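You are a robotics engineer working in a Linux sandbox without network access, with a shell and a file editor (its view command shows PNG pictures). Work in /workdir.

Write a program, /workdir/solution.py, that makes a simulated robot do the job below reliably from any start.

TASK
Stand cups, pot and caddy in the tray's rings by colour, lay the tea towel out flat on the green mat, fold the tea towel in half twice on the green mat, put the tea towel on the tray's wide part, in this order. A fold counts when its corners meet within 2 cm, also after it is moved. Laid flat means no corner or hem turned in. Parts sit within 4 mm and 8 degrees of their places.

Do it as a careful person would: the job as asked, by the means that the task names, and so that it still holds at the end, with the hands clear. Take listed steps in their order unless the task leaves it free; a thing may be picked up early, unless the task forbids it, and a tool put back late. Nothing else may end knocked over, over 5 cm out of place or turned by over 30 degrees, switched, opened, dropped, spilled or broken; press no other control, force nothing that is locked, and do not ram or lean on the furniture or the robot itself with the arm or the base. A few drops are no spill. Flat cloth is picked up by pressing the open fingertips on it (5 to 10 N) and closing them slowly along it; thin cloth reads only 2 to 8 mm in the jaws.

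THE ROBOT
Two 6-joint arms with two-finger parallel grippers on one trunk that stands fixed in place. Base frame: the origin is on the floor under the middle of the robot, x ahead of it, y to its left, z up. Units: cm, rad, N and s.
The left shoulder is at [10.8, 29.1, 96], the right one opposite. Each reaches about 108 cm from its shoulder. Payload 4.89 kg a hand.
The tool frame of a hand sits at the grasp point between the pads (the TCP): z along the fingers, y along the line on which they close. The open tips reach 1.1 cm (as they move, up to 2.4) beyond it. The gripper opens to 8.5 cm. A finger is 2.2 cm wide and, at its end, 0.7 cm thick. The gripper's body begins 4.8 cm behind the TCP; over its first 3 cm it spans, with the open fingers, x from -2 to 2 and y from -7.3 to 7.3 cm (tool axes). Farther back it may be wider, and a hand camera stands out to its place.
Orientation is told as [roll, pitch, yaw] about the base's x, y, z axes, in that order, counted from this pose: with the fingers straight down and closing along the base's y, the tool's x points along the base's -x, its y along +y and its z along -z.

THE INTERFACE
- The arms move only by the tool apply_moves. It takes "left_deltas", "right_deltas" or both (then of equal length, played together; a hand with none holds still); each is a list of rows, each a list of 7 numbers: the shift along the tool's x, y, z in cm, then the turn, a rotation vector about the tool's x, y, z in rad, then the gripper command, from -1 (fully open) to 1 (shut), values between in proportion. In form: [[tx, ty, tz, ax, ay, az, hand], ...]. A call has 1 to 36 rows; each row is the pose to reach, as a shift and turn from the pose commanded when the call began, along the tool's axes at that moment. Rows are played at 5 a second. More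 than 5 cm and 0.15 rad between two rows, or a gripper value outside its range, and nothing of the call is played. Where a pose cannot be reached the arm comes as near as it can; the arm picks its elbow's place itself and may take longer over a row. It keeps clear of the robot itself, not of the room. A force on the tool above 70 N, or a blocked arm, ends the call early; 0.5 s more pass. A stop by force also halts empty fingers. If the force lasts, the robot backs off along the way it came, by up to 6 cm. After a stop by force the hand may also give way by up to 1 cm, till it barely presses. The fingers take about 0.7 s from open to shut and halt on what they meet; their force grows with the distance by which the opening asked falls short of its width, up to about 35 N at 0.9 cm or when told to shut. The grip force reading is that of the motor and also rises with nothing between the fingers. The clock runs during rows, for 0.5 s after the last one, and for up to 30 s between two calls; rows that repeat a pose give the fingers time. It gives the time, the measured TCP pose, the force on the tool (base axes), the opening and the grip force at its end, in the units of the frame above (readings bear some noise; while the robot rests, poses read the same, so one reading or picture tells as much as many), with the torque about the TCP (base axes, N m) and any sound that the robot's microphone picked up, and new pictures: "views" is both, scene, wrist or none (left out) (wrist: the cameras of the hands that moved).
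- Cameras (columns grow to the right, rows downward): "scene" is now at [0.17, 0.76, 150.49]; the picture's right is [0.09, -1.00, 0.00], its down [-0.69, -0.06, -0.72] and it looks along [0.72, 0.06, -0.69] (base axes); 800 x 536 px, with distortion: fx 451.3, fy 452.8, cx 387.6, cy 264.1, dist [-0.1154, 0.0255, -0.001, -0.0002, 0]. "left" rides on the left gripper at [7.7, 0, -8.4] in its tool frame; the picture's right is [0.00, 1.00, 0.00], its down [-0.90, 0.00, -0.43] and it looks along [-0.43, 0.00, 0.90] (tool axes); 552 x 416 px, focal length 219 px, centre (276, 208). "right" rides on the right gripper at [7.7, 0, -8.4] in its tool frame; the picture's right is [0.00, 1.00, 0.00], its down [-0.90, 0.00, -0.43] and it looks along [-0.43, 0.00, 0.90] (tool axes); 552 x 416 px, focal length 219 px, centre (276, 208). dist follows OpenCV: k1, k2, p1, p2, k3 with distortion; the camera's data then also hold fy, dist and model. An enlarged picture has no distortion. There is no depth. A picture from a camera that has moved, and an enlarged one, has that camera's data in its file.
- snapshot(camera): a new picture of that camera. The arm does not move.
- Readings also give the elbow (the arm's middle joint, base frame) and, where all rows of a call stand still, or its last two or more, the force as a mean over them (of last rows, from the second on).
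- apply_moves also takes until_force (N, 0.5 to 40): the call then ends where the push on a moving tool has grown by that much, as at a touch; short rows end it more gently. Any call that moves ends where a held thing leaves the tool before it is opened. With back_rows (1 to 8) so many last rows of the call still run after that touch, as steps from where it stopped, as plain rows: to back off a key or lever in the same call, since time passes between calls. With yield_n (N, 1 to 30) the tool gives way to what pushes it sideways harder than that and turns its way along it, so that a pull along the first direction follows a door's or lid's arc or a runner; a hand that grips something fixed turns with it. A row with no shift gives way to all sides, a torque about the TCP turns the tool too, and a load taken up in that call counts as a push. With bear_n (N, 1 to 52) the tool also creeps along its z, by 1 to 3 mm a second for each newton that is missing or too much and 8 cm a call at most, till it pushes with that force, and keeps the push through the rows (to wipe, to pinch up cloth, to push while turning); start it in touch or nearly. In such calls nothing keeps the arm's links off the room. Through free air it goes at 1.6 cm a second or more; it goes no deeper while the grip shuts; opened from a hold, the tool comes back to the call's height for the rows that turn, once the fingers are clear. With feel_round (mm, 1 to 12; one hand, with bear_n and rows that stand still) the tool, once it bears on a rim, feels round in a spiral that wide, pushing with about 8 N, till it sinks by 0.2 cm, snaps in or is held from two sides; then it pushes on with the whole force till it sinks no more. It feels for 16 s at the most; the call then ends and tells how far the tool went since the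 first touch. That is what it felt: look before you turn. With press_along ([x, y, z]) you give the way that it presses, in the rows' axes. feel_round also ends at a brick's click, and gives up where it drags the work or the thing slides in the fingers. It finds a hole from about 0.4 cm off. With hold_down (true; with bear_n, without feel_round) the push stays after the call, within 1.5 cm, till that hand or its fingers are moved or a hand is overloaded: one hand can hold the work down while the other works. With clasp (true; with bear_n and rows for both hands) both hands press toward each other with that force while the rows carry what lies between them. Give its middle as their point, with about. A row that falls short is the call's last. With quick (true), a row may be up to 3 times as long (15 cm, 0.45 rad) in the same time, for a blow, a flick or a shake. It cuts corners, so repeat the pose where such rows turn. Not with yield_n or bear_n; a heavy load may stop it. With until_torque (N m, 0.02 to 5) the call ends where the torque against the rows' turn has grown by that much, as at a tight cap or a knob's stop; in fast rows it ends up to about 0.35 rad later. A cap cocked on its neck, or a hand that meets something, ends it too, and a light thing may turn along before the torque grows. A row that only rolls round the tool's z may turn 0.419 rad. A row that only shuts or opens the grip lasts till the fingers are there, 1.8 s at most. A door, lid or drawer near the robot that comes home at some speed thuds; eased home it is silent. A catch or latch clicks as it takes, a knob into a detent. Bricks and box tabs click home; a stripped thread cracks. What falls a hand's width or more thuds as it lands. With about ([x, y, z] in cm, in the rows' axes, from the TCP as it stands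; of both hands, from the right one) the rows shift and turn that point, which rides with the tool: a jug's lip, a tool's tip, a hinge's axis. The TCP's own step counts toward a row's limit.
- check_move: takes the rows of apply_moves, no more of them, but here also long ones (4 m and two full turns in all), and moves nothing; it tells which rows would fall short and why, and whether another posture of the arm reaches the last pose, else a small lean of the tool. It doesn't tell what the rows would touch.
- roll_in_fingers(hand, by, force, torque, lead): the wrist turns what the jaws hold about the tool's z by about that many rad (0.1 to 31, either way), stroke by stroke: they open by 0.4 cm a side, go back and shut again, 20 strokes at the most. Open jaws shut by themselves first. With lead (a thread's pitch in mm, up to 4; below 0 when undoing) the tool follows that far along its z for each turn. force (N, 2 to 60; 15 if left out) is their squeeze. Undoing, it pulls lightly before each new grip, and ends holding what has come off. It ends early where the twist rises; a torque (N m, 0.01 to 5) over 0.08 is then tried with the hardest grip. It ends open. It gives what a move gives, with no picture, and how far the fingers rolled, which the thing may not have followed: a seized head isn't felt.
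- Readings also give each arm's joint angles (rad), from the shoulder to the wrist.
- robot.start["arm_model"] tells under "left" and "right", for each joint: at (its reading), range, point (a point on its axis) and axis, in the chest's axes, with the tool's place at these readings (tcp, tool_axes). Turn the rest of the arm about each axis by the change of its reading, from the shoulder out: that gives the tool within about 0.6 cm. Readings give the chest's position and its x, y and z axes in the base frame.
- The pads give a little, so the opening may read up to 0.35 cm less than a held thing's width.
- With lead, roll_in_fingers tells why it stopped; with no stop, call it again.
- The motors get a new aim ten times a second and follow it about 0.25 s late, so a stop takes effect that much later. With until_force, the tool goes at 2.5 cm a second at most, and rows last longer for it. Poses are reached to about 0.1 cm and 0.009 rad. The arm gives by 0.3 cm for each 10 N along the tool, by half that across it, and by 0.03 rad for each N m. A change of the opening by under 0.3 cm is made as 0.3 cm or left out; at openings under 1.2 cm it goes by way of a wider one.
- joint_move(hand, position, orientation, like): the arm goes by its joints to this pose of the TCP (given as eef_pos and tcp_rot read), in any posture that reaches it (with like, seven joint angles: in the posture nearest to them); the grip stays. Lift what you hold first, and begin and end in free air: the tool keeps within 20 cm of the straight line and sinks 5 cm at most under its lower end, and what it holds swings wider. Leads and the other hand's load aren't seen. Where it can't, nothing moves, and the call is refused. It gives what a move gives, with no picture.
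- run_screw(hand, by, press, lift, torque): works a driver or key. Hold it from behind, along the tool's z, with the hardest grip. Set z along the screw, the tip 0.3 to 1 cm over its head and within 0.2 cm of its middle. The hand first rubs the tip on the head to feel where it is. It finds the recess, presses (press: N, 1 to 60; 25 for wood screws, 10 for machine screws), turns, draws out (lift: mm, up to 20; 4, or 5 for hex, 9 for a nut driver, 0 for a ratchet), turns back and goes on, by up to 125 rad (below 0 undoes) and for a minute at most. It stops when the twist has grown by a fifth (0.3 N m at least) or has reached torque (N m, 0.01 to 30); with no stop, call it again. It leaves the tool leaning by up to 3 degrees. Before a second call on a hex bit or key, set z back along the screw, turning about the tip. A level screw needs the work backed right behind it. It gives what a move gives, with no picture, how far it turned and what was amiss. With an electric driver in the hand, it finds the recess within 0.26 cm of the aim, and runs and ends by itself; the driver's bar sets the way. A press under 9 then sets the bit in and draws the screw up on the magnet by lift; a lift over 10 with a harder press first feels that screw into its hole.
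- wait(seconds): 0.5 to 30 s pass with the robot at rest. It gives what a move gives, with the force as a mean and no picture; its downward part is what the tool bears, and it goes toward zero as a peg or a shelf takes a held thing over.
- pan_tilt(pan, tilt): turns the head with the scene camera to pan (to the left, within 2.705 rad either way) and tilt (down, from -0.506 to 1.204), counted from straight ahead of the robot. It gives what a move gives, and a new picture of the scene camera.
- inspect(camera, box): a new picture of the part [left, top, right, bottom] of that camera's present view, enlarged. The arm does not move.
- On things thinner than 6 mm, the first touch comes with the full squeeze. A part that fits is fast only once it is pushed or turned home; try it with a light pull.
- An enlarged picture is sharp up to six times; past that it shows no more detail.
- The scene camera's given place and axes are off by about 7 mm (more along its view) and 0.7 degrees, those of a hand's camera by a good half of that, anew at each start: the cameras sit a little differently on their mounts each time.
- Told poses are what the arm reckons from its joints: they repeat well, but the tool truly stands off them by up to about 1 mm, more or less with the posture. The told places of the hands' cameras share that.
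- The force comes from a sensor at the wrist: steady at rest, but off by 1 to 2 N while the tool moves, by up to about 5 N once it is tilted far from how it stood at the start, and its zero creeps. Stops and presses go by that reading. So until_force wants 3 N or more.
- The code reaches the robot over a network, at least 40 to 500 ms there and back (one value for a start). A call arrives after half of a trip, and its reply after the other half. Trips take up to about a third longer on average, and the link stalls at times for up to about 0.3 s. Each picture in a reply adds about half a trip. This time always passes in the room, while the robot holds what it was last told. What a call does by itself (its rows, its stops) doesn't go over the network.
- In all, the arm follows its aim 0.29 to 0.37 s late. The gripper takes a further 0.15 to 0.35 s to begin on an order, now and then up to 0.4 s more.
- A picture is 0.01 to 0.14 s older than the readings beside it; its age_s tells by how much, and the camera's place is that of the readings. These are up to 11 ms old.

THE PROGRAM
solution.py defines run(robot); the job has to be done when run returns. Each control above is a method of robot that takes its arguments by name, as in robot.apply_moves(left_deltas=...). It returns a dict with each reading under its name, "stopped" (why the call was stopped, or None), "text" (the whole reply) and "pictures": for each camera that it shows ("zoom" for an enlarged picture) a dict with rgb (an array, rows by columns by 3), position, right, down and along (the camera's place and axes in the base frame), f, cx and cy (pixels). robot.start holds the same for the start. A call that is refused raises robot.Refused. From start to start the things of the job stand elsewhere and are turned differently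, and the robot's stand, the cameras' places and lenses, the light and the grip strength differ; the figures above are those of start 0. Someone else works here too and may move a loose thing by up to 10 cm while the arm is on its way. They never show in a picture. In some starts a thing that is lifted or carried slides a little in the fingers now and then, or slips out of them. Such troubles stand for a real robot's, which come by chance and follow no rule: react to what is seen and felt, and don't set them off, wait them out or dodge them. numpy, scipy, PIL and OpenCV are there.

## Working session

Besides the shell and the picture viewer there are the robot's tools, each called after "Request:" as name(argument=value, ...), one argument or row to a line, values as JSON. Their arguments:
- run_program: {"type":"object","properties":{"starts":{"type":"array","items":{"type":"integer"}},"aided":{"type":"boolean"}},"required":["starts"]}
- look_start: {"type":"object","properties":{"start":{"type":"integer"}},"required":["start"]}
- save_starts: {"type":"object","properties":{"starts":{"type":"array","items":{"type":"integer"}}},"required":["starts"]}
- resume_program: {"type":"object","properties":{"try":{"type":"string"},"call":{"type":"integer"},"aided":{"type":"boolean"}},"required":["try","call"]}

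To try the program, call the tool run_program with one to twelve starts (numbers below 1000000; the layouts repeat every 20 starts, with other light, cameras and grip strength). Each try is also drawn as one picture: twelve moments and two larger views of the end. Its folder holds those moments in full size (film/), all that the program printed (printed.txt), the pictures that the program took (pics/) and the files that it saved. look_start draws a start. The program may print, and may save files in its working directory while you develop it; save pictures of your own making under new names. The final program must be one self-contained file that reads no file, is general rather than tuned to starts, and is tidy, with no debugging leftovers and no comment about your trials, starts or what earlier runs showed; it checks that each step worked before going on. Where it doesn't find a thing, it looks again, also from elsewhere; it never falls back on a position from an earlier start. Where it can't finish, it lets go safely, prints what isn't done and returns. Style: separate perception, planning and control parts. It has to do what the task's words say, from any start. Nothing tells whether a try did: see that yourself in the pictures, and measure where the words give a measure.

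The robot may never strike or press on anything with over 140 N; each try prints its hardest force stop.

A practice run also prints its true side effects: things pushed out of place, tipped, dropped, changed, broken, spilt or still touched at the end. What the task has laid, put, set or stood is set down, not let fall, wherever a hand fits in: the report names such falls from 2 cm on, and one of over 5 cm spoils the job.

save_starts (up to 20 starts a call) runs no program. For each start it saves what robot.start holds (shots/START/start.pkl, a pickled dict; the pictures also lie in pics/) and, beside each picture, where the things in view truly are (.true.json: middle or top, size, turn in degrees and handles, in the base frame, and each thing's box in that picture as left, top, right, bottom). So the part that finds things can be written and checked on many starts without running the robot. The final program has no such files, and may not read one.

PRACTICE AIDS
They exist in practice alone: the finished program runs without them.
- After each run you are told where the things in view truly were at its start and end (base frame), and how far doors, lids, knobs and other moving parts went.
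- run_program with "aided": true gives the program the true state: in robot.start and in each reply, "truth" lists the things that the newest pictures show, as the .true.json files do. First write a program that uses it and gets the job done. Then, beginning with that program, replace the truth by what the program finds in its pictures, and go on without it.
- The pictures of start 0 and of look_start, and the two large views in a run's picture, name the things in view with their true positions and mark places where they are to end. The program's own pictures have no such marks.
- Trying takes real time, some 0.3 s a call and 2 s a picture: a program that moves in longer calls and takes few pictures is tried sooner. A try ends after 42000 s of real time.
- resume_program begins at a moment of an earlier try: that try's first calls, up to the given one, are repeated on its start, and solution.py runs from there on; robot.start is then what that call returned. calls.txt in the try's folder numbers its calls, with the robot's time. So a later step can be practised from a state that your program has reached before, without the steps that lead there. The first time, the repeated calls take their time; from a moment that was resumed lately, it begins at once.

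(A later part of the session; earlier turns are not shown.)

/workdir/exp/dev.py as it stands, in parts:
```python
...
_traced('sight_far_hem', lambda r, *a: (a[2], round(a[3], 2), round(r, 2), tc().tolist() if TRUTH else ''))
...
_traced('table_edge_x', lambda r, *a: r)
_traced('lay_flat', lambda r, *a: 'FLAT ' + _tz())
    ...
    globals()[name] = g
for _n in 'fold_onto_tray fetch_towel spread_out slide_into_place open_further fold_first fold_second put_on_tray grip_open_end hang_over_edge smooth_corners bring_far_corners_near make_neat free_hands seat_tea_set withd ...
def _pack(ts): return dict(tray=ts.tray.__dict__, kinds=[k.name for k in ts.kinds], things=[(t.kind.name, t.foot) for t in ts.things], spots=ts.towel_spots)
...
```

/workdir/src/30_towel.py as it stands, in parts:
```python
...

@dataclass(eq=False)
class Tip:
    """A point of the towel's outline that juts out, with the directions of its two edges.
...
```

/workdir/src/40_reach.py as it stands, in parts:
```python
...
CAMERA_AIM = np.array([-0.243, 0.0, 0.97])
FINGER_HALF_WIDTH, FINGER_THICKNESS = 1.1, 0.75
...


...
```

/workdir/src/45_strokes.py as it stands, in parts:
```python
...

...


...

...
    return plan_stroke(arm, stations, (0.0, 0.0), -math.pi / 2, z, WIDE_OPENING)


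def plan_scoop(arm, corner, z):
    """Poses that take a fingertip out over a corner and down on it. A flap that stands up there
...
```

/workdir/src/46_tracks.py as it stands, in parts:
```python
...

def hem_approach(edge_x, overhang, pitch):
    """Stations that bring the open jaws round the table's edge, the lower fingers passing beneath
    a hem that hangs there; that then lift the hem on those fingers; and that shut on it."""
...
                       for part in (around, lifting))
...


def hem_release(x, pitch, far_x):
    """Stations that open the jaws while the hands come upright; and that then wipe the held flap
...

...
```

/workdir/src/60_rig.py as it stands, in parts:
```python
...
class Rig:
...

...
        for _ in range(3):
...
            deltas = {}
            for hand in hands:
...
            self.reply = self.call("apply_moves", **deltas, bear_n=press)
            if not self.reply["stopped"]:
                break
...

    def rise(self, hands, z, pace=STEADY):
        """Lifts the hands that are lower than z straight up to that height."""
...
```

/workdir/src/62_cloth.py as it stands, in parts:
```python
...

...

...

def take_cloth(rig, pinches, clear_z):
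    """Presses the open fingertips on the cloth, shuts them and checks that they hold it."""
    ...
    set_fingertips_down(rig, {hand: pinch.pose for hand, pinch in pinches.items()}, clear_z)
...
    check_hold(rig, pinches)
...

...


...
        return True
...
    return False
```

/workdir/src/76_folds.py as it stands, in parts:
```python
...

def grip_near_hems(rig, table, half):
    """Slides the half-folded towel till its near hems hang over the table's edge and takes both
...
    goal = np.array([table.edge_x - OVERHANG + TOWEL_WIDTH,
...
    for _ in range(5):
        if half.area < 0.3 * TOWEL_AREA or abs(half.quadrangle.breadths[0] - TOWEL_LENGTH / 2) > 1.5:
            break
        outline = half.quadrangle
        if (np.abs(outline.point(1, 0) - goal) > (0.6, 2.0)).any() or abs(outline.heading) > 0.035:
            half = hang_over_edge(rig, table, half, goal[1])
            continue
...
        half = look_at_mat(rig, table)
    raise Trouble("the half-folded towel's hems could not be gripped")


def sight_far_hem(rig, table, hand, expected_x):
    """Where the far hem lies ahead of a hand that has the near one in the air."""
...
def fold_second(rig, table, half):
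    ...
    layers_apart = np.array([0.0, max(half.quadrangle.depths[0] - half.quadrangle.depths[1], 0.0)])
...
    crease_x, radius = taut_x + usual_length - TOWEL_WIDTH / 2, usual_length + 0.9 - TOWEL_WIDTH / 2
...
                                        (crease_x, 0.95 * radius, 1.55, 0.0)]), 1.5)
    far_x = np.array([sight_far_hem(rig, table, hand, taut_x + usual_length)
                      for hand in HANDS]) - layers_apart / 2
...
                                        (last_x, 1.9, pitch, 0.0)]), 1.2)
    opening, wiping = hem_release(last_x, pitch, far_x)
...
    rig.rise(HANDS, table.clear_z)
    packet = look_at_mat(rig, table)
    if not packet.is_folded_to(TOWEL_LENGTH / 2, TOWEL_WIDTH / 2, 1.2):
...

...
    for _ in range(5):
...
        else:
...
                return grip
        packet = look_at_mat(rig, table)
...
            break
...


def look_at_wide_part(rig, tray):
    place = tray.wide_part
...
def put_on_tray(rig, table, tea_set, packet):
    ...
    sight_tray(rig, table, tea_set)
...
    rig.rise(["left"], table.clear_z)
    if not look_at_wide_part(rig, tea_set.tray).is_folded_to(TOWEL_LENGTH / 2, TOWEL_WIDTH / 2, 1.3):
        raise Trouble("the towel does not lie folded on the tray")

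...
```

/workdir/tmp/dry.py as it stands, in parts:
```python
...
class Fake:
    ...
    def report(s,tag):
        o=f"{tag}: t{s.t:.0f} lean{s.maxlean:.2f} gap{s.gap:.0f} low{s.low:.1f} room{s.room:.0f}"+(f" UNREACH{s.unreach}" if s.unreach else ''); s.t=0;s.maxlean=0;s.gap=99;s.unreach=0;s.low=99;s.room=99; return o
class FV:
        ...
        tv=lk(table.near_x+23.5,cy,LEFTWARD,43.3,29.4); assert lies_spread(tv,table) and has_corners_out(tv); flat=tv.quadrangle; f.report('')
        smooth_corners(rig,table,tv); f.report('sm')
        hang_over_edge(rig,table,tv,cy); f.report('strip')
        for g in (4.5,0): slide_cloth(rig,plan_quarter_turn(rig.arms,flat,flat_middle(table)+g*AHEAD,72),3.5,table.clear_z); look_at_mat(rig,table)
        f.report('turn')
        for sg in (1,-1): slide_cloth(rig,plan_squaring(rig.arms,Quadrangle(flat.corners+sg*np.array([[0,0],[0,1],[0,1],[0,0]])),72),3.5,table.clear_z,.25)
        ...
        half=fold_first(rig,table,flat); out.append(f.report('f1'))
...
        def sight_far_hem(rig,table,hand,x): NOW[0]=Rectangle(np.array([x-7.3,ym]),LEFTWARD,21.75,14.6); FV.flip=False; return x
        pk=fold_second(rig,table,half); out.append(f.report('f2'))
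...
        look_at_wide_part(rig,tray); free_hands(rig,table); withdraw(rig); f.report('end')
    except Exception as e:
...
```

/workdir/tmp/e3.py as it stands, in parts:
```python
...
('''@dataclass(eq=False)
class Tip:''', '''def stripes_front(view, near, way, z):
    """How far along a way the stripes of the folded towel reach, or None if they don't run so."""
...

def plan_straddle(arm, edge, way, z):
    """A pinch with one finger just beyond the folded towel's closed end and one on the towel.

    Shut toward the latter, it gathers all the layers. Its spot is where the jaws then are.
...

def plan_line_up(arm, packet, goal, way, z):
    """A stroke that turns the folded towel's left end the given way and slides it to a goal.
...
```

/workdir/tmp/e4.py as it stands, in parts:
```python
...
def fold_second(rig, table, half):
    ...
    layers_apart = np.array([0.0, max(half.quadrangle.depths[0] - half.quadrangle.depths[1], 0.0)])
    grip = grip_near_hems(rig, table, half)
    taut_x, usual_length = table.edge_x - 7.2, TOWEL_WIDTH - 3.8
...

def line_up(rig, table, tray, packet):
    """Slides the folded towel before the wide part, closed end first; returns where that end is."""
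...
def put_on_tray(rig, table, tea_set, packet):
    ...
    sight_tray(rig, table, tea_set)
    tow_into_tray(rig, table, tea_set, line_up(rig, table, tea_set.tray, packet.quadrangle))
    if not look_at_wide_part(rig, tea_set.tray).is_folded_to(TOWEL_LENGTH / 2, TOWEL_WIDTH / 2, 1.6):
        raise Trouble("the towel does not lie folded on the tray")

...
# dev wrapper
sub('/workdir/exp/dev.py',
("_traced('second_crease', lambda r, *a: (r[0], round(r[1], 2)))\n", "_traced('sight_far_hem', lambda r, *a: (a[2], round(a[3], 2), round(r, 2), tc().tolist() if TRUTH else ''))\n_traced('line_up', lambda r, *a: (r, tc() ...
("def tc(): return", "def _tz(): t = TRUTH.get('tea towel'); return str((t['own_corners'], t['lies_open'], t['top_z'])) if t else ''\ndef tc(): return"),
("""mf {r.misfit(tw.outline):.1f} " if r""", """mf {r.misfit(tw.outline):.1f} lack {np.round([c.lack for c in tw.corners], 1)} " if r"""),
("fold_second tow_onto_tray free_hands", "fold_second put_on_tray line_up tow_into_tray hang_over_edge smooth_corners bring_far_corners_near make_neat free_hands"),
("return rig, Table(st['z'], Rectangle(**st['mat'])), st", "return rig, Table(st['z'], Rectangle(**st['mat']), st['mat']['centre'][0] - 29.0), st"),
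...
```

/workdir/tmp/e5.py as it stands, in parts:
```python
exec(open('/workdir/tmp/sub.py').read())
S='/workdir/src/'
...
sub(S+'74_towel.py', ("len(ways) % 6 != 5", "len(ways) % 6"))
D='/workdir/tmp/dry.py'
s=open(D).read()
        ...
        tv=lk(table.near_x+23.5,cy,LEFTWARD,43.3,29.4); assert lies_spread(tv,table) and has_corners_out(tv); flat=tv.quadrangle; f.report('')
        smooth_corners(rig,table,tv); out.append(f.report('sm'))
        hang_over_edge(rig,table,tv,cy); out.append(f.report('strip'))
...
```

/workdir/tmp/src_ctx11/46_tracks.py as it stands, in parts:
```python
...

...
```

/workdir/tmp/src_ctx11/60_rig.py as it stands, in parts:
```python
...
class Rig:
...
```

```bash
cd /workdir
python3 - <<'E'
exec(open('/workdir/tmp/sub.py').read())
p='/workdir/src/46_tracks.py'
cut(p,'def hem_approach','def hem_release','''def hem_approach(edge_x, overhang, pitch):
    """Stations that bring the open jaws round the table's edge, the lower fingers passing beneath
    a hem that hangs there; that then lift the hem on those fingers; and that shut on it."""
    around = [(-8.0, 13.0, 1.3), (-8.0, 5.0, 1.3), (-6.5, -2.0, 1.0),
              (-1.5, -overhang - 1.1, pitch + 0.04)]
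    lifting = [(1.7, -overhang - 1.3, pitch), (1.7, -overhang - 0.6, pitch),
               (-0.4, -3.3, pitch + 0.02), (-1.8, -1.5, pitch + 0.06)]
    around, lifting = ([(edge_x + x, *rest, FULLY_OPEN) for x, *rest in part]
                       for part in (around, lifting))
    shut = (edge_x - 1.4, 1.0, 0.65, 0.0)
    return around, lifting, [*np.linspace(lifting[-1], shut, 11)[1:], shut, shut, shut]


''')
cut(p,'def way_into',None,'''def plan_packet_lay(arm, tray):
    """The grip with which to lay the hanging packet out in the wide part; the stations for that;
    and those that let go. Its tail trails in over the rim, which keeps it from being turned under."""
    place, pitch, hang = tray.wide_part, 0.8, TOWEL_LENGTH / 2 - 3.6
    way = place.along * np.sign(place.along @ (AHEAD - LEFTWARD))
    middle = place.centre @ way
    end = middle + hang - TOWEL_LENGTH / 4 - 14.5
    letting_go = [*((end, 1.8, pitch, opening) for opening in (1.3, 1.3, 1.3, 1.8, 2.4, 2.4)),
                  *np.linspace((end, 1.8, pitch, 2.4), (end - 3.8, 2.0, pitch, 2.4), 9)[1:]]
    for start, swing in itertools.product((16.0, 14.0, 12.0), (0.0, 0.15, 0.3)):
        grip = FaceGrip(tray.table_z, way, place.centre @ left_of(way), swing, -1)
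        laying = [(gone, height, pitch, 0.0) for gone, height in (
            (middle + start - 3.0, hang + 9.0), (middle + start, hang + 1.5),
            (middle + start - 6.0, hang - 2.0), (end + 4.0, 5.0), (end, 1.8))]
        if all(arm.reaches(grip.pose(*station)) for station in laying + letting_go):
            return grip, laying, letting_go
    raise Trouble("the tray's wide part is out of reach")
''')
sub(p,('    end = middle + hang - TOWEL_LENGTH / 4 - 14.5\n','    end = middle + TOWEL_LENGTH / 4 - hang - 0.3\n'))
p='/workdir/src/45_strokes.py'
sub(p,('OVERHANG = 5.7\n','OVERHANG, PACKET_OVERHANG = 5.7, 5.4\n'))
cut(p,'def plan_line_up','def plan_scoop','''def plan_packet_overhang(arm, middle, angle, edge_x, z):
    """A stroke that turns the packet's closed end ahead and slides its open end over the edge."""
    turned = (middle[0] + abs(angle), middle[1], 0.0)
    end = (edge_x - PACKET_OVERHANG + TOWEL_LENGTH / 4, middle[1], 0.0)
    stations = [*np.linspace((*middle, angle), turned, 7), end]
    return plan_stroke(arm, stations, (0.0, 0.0), -math.pi / 2, z, WIDE_OPENING)


''')
p='/workdir/src/44_pinches.py'
cut(p,'\n\ndef plan_straddle',None,'')
p='/workdir/src/30_towel.py'
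cut(p,'def stripes_front','@dataclass(eq=False)\nclass Tip','')
p='/workdir/src/62_cloth.py'
cut(p,'def work_jaws',None,'''def work_jaws(rig, grips, stations):
    """Plays one row for each station of face grips, with the opening that it tells."""
    rig.preset(grips, stations[-1][-1])
    rig.play(grip_paths(grips, stations), [opening for *_, opening in stations])


def take_hem(rig, grips, approach, clear_z):
    """Takes a hem that hangs over the table's edge by its faces; tells whether all hands have it."""
    around, lifting, shutting = approach
    rig.park([hand for hand in HANDS if hand not in grips])
    rig.preset(grips, FULLY_OPEN)
    rig.move(grip_paths(grips, around[:1]))
    rig.move(grip_paths(grips, around[1:]), STEADY)
    rig.move(grip_paths(grips, lifting), 0.7)
    work_jaws(rig, grips, shutting)
    if all(holds_cloth(rig, hand) for hand in grips):
        return True
    release_cloth(rig, grips, clear_z)
    return False
''')
sub(p,('def take_cloth(rig, pinches, clear_z, lead=(0.0, 0.0)):','def take_cloth(rig, pinches, clear_z):'),
 ('rig.sweep_jaws(pinches, 0.0, PINCH_PRESS, lead)','rig.shut_on_ground(pinches, PINCH_PRESS)'),
 ('PINCH_PRESS, SLIDE_PRESS, SPREAD_PRESS = 8.0, 5.0, 4.0','PINCH_PRESS, SLIDE_PRESS = 8.0, 5.0'))
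p='/workdir/src/60_rig.py'
cut(p,'    def sweep_jaws','    def rise','''    def shut_on_ground(self, hands, press):
        """Shuts the jaws slowly and with their tips pressing down."""
        for _ in range(3):
            count = round(max(map(self.opening, hands)) / 0.45) + 1
            deltas = {}
            for hand in hands:
                pose, first = self.pose(hand), min(self.opening(hand), FULLY_OPEN)
                steps = [first, first, *np.linspace(first, 0.0, count), 0.0]
                deltas[hand + "_deltas"] = [self.row(pose, pose, step * (step > 1.25)) for step in steps]
            self.reply = self.call("apply_moves", **deltas, bear_n=press)
            if not self.reply["stopped"]:
                break
        self.preset(hands, 0.0)

''')
p='/workdir/src/76_folds.py'
cut(p,'def grip_near_hems','def sight_far_hem','''def grip_near_hems(rig, table, half):
    """Slides the half-folded towel till its near hems hang over the table's edge and takes both
    by their faces, which a pinch from above can't. Returns the grips."""
    goal = np.array([table.edge_x - OVERHANG + TOWEL_WIDTH,
                     min(table.left_y - 2.0 - TOWEL_LENGTH / 4, 0.0)])
    for _ in range(5):
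        if half.area < 0.3 * TOWEL_AREA or abs(half.quadrangle.breadths[0] - TOWEL_LENGTH / 2) > 1.5:
            break
        outline = half.quadrangle
        if (np.abs(outline.point(1, 0) - goal) > (0.6, 2.0)).any() or abs(outline.heading) > 0.035:
            half = hang_over_edge(rig, table, half, goal[1])
            continue
        grips = plan_hem_grips(outline.point(-1, 0)[1], outline.breadths[1] - 4.6, table.z)
        if take_hem(rig, grips, hem_approach(table.edge_x, OVERHANG, 0.42), table.clear_z):
            return grips
        half = look_at_mat(rig, table)
    raise Trouble("the half-folded towel's hems could not be gripped")


''')
cut(p,'    grip = grip_near_hems(rig, table, half)','    rig.rise(HANDS, table.clear_z)\n    packet','''    grips = grip_near_hems(rig, table, half)
    taut_x, usual_length = max(table.edge_x - 6.2, NEAREST_TIP_X), TOWEL_WIDTH - 3.8
    carry_cloth(rig, grip_paths(grips, [(taut_x, 3.0, 0.95, 0.0)]), GENTLE)
    stretch = pull_taut(rig, TOWEL_LENGTH / 2, 0.15) - 0.5 - grips["left"].lane + grips["right"].lane
    for hand, grip in grips.items():
        grip.lane += SIDE[hand] * stretch / 2
    crease_x, radius = taut_x + usual_length - TOWEL_WIDTH / 2, usual_length + 0.9 - TOWEL_WIDTH / 2
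    carry_cloth(rig, grip_paths(grips, [(crease_x - 0.58 * radius, 0.58 * radius, 1.1, 0.0),
                                        (crease_x, 0.95 * radius, 1.55, 0.0)]), 1.5)
    far_x = np.array([sight_far_hem(rig, table, hand, taut_x + usual_length)
                      for hand in HANDS]) - layers_apart / 2
    last_x = 2 * far_x - taut_x - TOWEL_WIDTH - 0.3
    pitch = steepest_pitch(rig.arms, grips, last_x, 1.9, 2.15)
    carry_cloth(rig, grip_paths(grips, [(last_x - 0.4 * radius, 0.6 * radius, min(pitch, 1.9), 0.0),
                                        (last_x, 1.9, pitch, 0.0)]), 1.2)
    opening, wiping = hem_release(last_x, pitch, far_x)
    work_jaws(rig, grips, opening)
    rig.move(grip_paths(grips, wiping), 0.35)
''')
cut(p,'def line_up','def look_at_wide_part','''def grip_open_end(rig, table, packet, swing):
    """Turns and slides the packet till its open end hangs over the table's edge, and takes that end
    by its faces. A pinch would raise a pleat and let the layers shift. Returns the grip."""
    middle, angle = packet.quadrangle.point(0, 0), packet.quadrangle.bearing
    goal_x = table.edge_x - PACKET_OVERHANG + TOWEL_LENGTH / 4
    for _ in range(5):
        if abs(middle[0] - goal_x) > 0.6 or abs(angle) > 0.06:
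            stroke = plan_packet_overhang(rig.arms["left"], middle, angle, table.edge_x, table.z + 0.3)
            slide_cloth(rig, {"left": stroke}, WIDE_OPENING, table.clear_z)
        else:
            grip = FaceGrip(table.z, AHEAD, middle[1] - 0.5, swing, -1)
            approach = hem_approach(table.edge_x, PACKET_OVERHANG - 0.3, 0.33)
            if take_hem(rig, {"left": grip}, approach, table.clear_z):
                return grip
        packet = look_at_mat(rig, table)
        if packet.area < 0.1 * TOWEL_AREA or abs(packet.quadrangle.breadths[0] - TOWEL_WIDTH / 2) > 1.5:
            break
        angle = packet.quadrangle.heading
        middle = packet.quadrangle.point(1, 0) - TOWEL_LENGTH / 4 * heading(angle)
    raise Trouble("the folded towel could not be gripped")


''')
cut(p,'    tow_into_tray(rig, table, tea_set, line_up','    if not look_at_wide_part','''    over_tray, laying, letting_go = plan_packet_lay(rig.arms["left"], tea_set.tray)
    at_edge = grip_open_end(rig, table, packet, over_tray.swing)
    carry_cloth(rig, grip_paths({"left": at_edge}, [
        (table.edge_x + x, height, 0.8, 0.0) for x, height in ((-1.0, 8.0), (6.0, 17.0), (12.0, 27.0))]), 2.0)
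    carry_cloth(rig, grip_paths({"left": over_tray}, laying[:2]), 2.0)
    carry_cloth(rig, grip_paths({"left": over_tray}, laying[2:]), 1.5)
    work_jaws(rig, {"left": over_tray}, letting_go)
    rig.rise(["left"], table.clear_z)
''')
sub(p,('TOWEL_WIDTH / 2, 1.6):\n        raise Trouble("the towel does not lie','TOWEL_WIDTH / 2, 1.3):\n        raise Trouble("the towel does not lie'))
sub('/workdir/src/40_reach.py',('FINGER_HALF_WIDTH, FINGER_THICKNESS = 1.1, 0.75\n','FINGER_HALF_WIDTH, FINGER_THICKNESS = 1.1, 0.75\nNEAREST_TIP_X = 46.0  # any nearer, and a hand that points ahead has its wrist at the trunk\n'))
E
grep -n "sweep_jaws\|SPREAD_PRESS\|way_into\|HemGrip\|stripes_front" src/*.py exp/dev.py
python3 - <<'E'
exec(open('/workdir/tmp/sub.py').read())
p='/workdir/tmp/dry.py'
cut(p,'        stripes_front=lambda','        look_at_wide_part(rig,tray)','''        _ppo=plan_packet_overhang
        def plan_packet_overhang(arm,middle,*a):
            NOW[0]=Rectangle(np.array([table.edge_x-5.4+10.83,middle[1]]),AHEAD,21.65,14.7); return _ppo(arm,middle,*a)
        _lw=look_at_wide_part
        class OKv: is_folded_to=lambda *a: True
        look_at_wide_part=lambda *a: OKv()
        g,la,_=plan_packet_lay(rig.arms['left'],tray); out.append(f'sw{g.swing} st{la[1][0]-tray.wide_part.centre@g.way:.0f}')
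        put_on_tray(rig,table,ts,pk); out.append(f.report('put')); look_at_wide_part=_lw; plan_packet_overhang=_ppo
''')
sub(p,("NOW[0]=Rectangle(np.array([table.edge_x-5.7+14.7,table.left_y-12.8]),AHEAD,29.4,21.75)","ym=min(table.left_y-12.8,0); NOW[0]=Rectangle(np.array([table.edge_x-5.7+14.7,ym]),AHEAD,29.4,21.75)"),
("np.array([x-7.3,table.left_y-12.8])","np.array([x-7.3,ym])"),
("out.append(f.report('sm'))","f.report('sm')"),("out.append(f.report('strip'))","f.report('strip')"),("out.append(f.report('turn'))","f.report('turn')"))
sub('/workdir/exp/dev.py',("_traced('line_up', lambda r, *a: (r, tc().tolist() if TRUTH else ''))\n","_traced('take_hem', lambda r, *a: (r, [a[0].opening(h) for h in a[1]]))\n"),("line_up tow_into_tray","grip_open_end"))
E
python3 tmp/dry.py
```

```text
0 | [ 89.  -15.2] | f1: t51 lean0.88 gap3 low0.3 room23 | f2: t59 lean1.16 gap6 low0.2 room22 | sw0.0 st16 | put: t64 lean1.24 gap35 low0.7 room10
1 | [ 79.  -15.2] | f1: t49 lean0.60 gap3 low0.3 room13 | f2: t59 lean1.16 gap6 low0.2 room4 | sw0.0 st16 | put: t63 lean1.24 gap34 low0.7 room4
2 | [ 84.  -15.2] | f1: t50 lean0.60 gap3 low0.3 room21 | f2: t59 lean1.16 gap6 low0.2 room6 | sw0.3 st16 | put: t64 lean1.26 gap30 low0.7 room0
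3 | [ 79.  -15.2] | f1: t49 lean0.60 gap3 low0.3 room14 | f2: t59 lean1.16 gap6 low0.2 room6 | sw0.0 st16 | put: t65 lean1.24 gap34 low0.7 room4
4 | [ 89.  -15.2] | f1: t51 lean0.88 gap3 low0.3 room19 | f2: t59 lean1.16 gap6 low0.2 room5 | sw0.0 st14 | put: t64 lean1.24 gap35 low0.7 room4
5 | [ 84.  -20.2] | f1: t50 lean0.60 gap3 low0.3 room17 | f2: t59 lean1.16 gap6 low0.2 room5 | sw0.15 st16 | put: t63 lean1.24 gap28 low0.7 room2
6 | [ 84.  -20.2] | f1: t50 lean0.60 gap3 low0.3 room17 | f2: t59 lean1.16 gap6 low0.2 room5 | sw0.15 st16 | put: t63 lean1.24 gap28 low0.7 room2
7 | [ 84.  -20.2] | f1: t50 lean0.60 gap3 low0.3 room17 | f2: t59 lean1.16 gap6 low0.2 room6 | sw0.15 st16 | put: t63 lean1.24 gap28 low0.7 room2
8 | [ 84.  -15.2] | f1: t50 lean0.60 gap3 low0.3 room21 | f2: t59 lean1.16 gap6 low0.2 room6 | sw0.3 st16 | put: t64 lean1.26 gap30 low0.7 room0
9 | [ 84.  -10.2] | f1: t50 lean0.60 gap2 low0.3 room21 | f2: t59 lean1.16 gap6 low0.2 room8 | sw0.15 st16 | put: t64 lean1.24 gap34 low0.7 room2
10 | [ 84.  -10.2] | f1: t50 lean0.60 gap2 low0.3 room18 | f2: t59 lean1.16 gap6 low0.2 room8 | sw0.15 st16 | put: t64 lean1.24 gap34 low0.7 room2
11 | [ 79.  -15.2] | f1: t49 lean0.60 gap3 low0.3 room14 | f2: t59 lean1.16 gap6 low0.2 room7 | sw0.15 st16 | put: t64 lean1.24 gap32 low0.7 room2
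12 | [ 84.  -15.2] | f1: t50 lean0.60 gap3 low0.3 room23 | f2: t59 lean1.16 gap6 low0.2 room20 | sw0.0 st16 | put: t62 lean1.24 gap34 low0.7 room10
13 | [ 84.  -15.2] | f1: t50 lean0.60 gap3 low0.3 room19 | f2: t59 lean1.16 gap6 low0.2 room4 | sw0.15 st16 | put: t63 lean1.24 gap33 low0.7 room2
14 | [ 84.  -20.2] | f1: t50 lean0.60 gap3 low0.3 room29 | f2: t59 lean1.16 gap6 low0.2 room26 | sw0.0 st16 | put: t63 lean1.24 gap29 low0.7 room10
15 | [ 84.  -25.2] | f1: t50 lean0.60 gap4 low0.3 room14 | f2: t60 lean1.16 gap6 low0.2 room4 | sw0.15 st16 | put: t63 lean1.24 gap23 low0.7 room2
16 | [ 79.  -15.2] | f1: t49 lean0.60 gap3 low0.3 room15 | f2: t59 lean1.16 gap6 low0.2 room7 | sw0.0 st16 | put: t65 lean1.24 gap34 low0.7 room4
17 | [ 84.  -25.2] | f1: t50 lean0.60 gap4 low0.3 room26 | f2: t60 lean1.16 gap6 low0.2 room23 | sw0.0 st14 | put: t63 lean1.24 gap24 low0.7 room10
18 | [ 84.  -20.2] | f1: t50 lean0.60 gap3 low0.3 room17 | f2: t59 lean1.16 gap6 low0.2 room6 | sw0.3 st16 | put: t64 lean1.26 gap25 low0.7 room0
19 | [ 79.  -15.2] | f1: t49 lean0.60 gap3 low0.3 room13 | f2: t59 lean1.16 gap6 low0.2 room4 | sw0.0 st16 | put: t63 lean1.24 gap34 low0.7 room4
```

```bash
cd /workdir; python3 - <<'E'
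exec(open('/workdir/tmp/sub.py').read())
p='/workdir/src/46_tracks.py'
cut(p,'    place, pitch, hang = tray.wide_part','    raise Trouble("the tray\'s wide','''    place, held = tray.wide_part, 3.3
    way = place.along * np.sign(place.along @ (AHEAD - LEFTWARD))
    middle, hang = place.centre @ way, TOWEL_LENGTH / 2 - held - 0.8
    end = middle - TOWEL_LENGTH / 4 + held
    letting_go = [*((end, 1.8, 1.0, opening) for opening in (1.3, 1.3, 1.3, 1.8, 2.4, 2.4)),
                  *np.linspace((end, 1.8, 1.0, 2.4), (end - held - 0.3, 2.0, 1.0, 2.4), 9)[1:]]
    for swing, start in itertools.product(np.arange(0.0, 0.31, 0.05), (15.0, 13.5)):
        grip = FaceGrip(tray.table_z, way, place.centre @ left_of(way), swing, -1)
        laying = [(middle + start - 3.0, hang + 9.0, 0.6, 0.0), (middle + start, hang + 1.5, 0.6, 0.0),
                  (middle + start - 6.0, hang - 2.0, 0.6, 0.0), (end + 4.0, 5.0, 0.9, 0.0),
                  (end, 1.8, 1.0, 0.0)]
        if all(arm.reaches(grip.pose(*station)) for station in laying + letting_go):
            return grip, laying, letting_go
''')
sub('/workdir/src/76_folds.py',("(table.edge_x + x, height, 0.8, 0.0) for","(table.edge_x + x, height, 0.7, 0.0) for"))
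sub('/workdir/tmp/dry.py',("room{s.room:.0f}","room{s.room:.1f}"),("sw{g.swing}","sw{g.swing:.2f}"))
E
python3 tmp/dry.py | cut -d'|' -f1,5-
cat > exp/z4.py <<'E'
def snap(rig, tag, c=None, r=12, z=74.0):
    c = tc().mean(axis=0) if c is None else c
    rig.picture('scene', at_height(c + square_of_shifts(r, 2 * r)[:, :2], z)); log('SNAP', tag, _tz(), _spread())
def _after(name, tag, where):
    f = globals()[name]
    def g(rig, *a, **k):
        r = f(rig, *a, **k); snap(rig, tag, *where(rig)); return r
    globals()[name] = g
def _tips(rig):
    hs = [h for h in HANDS if rig.tip(h)[1] < 50 and rig.tip(h)[1] > -45]
    t = np.mean([rig.tip(h) for h in hs], axis=0); return t[:2] + (3, 0), 15, (t[2] + 72) / 2
_after('work_jaws', 'jaws', _tips)
_after('fold_second', 'packet', lambda rig: (tc().mean(axis=0) + (-5, 10),))
_after('put_on_tray', 'end', lambda rig: (rig.tip('left')[:2],))
_cc = carry_cloth
def carry_cloth(rig, paths, pace):
    if len(paths) == 2: return _cc(rig, paths, pace)
    for p in paths['left']:
        _cc(rig, {'left': [p]}, pace); snap(rig, 'carry', *_tips(rig))
def run(robot):
    rig, table, st = _restore(robot, '026_start37'); ts = _unpack(st['tea_set'])
    rig.rise(HANDS, 85)
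    half = look_at_mat(rig, table)
    try: put_on_tray(rig, table, ts, fold_second(rig, table, half))
    except Trouble as t: log('TROUBLE', t); snap(rig, 'trouble', rig.tip('left')[:2])
E
./build.sh dev exp/z4.py
```

```text
0 | sw0.00 st15 | put: t63 lean1.24 gap35 low0.7 room9.7
1 | sw0.00 st15 | put: t63 lean1.24 gap34 low0.7 room4.3
2 | sw0.15 st15 | put: t63 lean1.24 gap33 low0.7 room2.3
3 | sw0.00 st15 | put: t65 lean1.24 gap34 low0.7 room4.3
4 | sw0.00 st15 | put: t64 lean1.24 gap35 low0.7 room4.3
5 | sw0.05 st15 | put: t63 lean1.24 gap29 low0.7 room3.7
6 | sw0.05 st15 | put: t63 lean1.24 gap29 low0.7 room3.7
7 | sw0.10 st15 | put: t63 lean1.24 gap28 low0.7 room3.0
8 | sw0.20 st15 | put: t63 lean1.25 gap32 low0.7 room1.7
9 | sw0.10 st15 | put: t64 lean1.24 gap34 low0.7 room3.0
10 | sw0.05 st15 | put: t64 lean1.24 gap35 low0.7 room3.7
11 | sw0.05 st15 | put: t64 lean1.24 gap33 low0.7 room3.7
12 | sw0.00 st15 | put: t63 lean1.24 gap34 low0.7 room9.7
13 | sw0.10 st15 | put: t63 lean1.24 gap33 low0.7 room3.0
14 | sw0.00 st15 | put: t63 lean1.24 gap29 low0.7 room9.7
15 | sw0.00 st15 | put: t63 lean1.24 gap24 low0.7 room4.3
16 | sw0.00 st15 | put: t65 lean1.24 gap34 low0.7 room4.3
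17 | sw0.00 st15 | put: t63 lean1.24 gap24 low0.7 room9.7
18 | sw0.15 st15 | put: t63 lean1.24 gap28 low0.7 room2.3
19 | sw0.00 st15 | put: t63 lean1.24 gap34 low0.7 room4.3
2667 solution.py
```

```bash
cd /workdir; ls; wc -l src/*.py; cat exp/z4.py
```

```text
build.sh
exp
old
pics
runs
shots
solution.py
src
start0
tmp
    16 src/00_head.py
   190 src/10_geometry.py
   140 src/20_camera.py
   131 src/22_mat.py
   120 src/24_outlines.py
   223 src/26_things.py
   191 src/30_towel.py
   106 src/40_reach.py
   102 src/42_grasps.py
   151 src/44_pinches.py
    87 src/45_strokes.py
   128 src/46_tracks.py
   148 src/60_rig.py
   100 src/62_cloth.py
   103 src/70_table.py
   161 src/72_tea_set.py
   116 src/74_towel.py
   112 src/75_flat.py
   160 src/76_folds.py
    34 src/90_run.py
  2519 total
def snap(rig, tag, c=None, r=12, z=74.0):
    c = tc().mean(axis=0) if c is None else c
    rig.picture('scene', at_height(c + square_of_shifts(r, 2 * r)[:, :2], z)); log('SNAP', tag, _tz(), _spread())
def _after(name, tag, where):
    f = globals()[name]
    def g(rig, *a, **k):
        r = f(rig, *a, **k); snap(rig, tag, *where(rig)); return r
    globals()[name] = g
def _tips(rig):
    hs = [h for h in HANDS if rig.tip(h)[1] < 50 and rig.tip(h)[1] > -45]
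    t = np.mean([rig.tip(h) for h in hs], axis=0); return t[:2] + (3, 0), 15, (t[2] + 72) / 2
_after('work_jaws', 'jaws', _tips)
_after('fold_second', 'packet', lambda rig: (tc().mean(axis=0) + (-5, 10),))
_after('put_on_tray', 'end', lambda rig: (rig.tip('left')[:2],))
_cc = carry_cloth
def carry_cloth(rig, paths, pace):
    if len(paths) == 2: return _cc(rig, paths, pace)
    for p in paths['left']:
        _cc(rig, {'left': [p]}, pace); snap(rig, 'carry', *_tips(rig))
def run(robot):
    rig, table, st = _restore(robot, '026_start37'); ts = _unpack(st['tea_set'])
    rig.rise(HANDS, 85)
    half = look_at_mat(rig, table)
    try: put_on_tray(rig, table, ts, fold_second(rig, table, half))
    except Trouble as t: log('TROUBLE', t); snap(rig, 'trouble', rig.tip('left')[:2])
```

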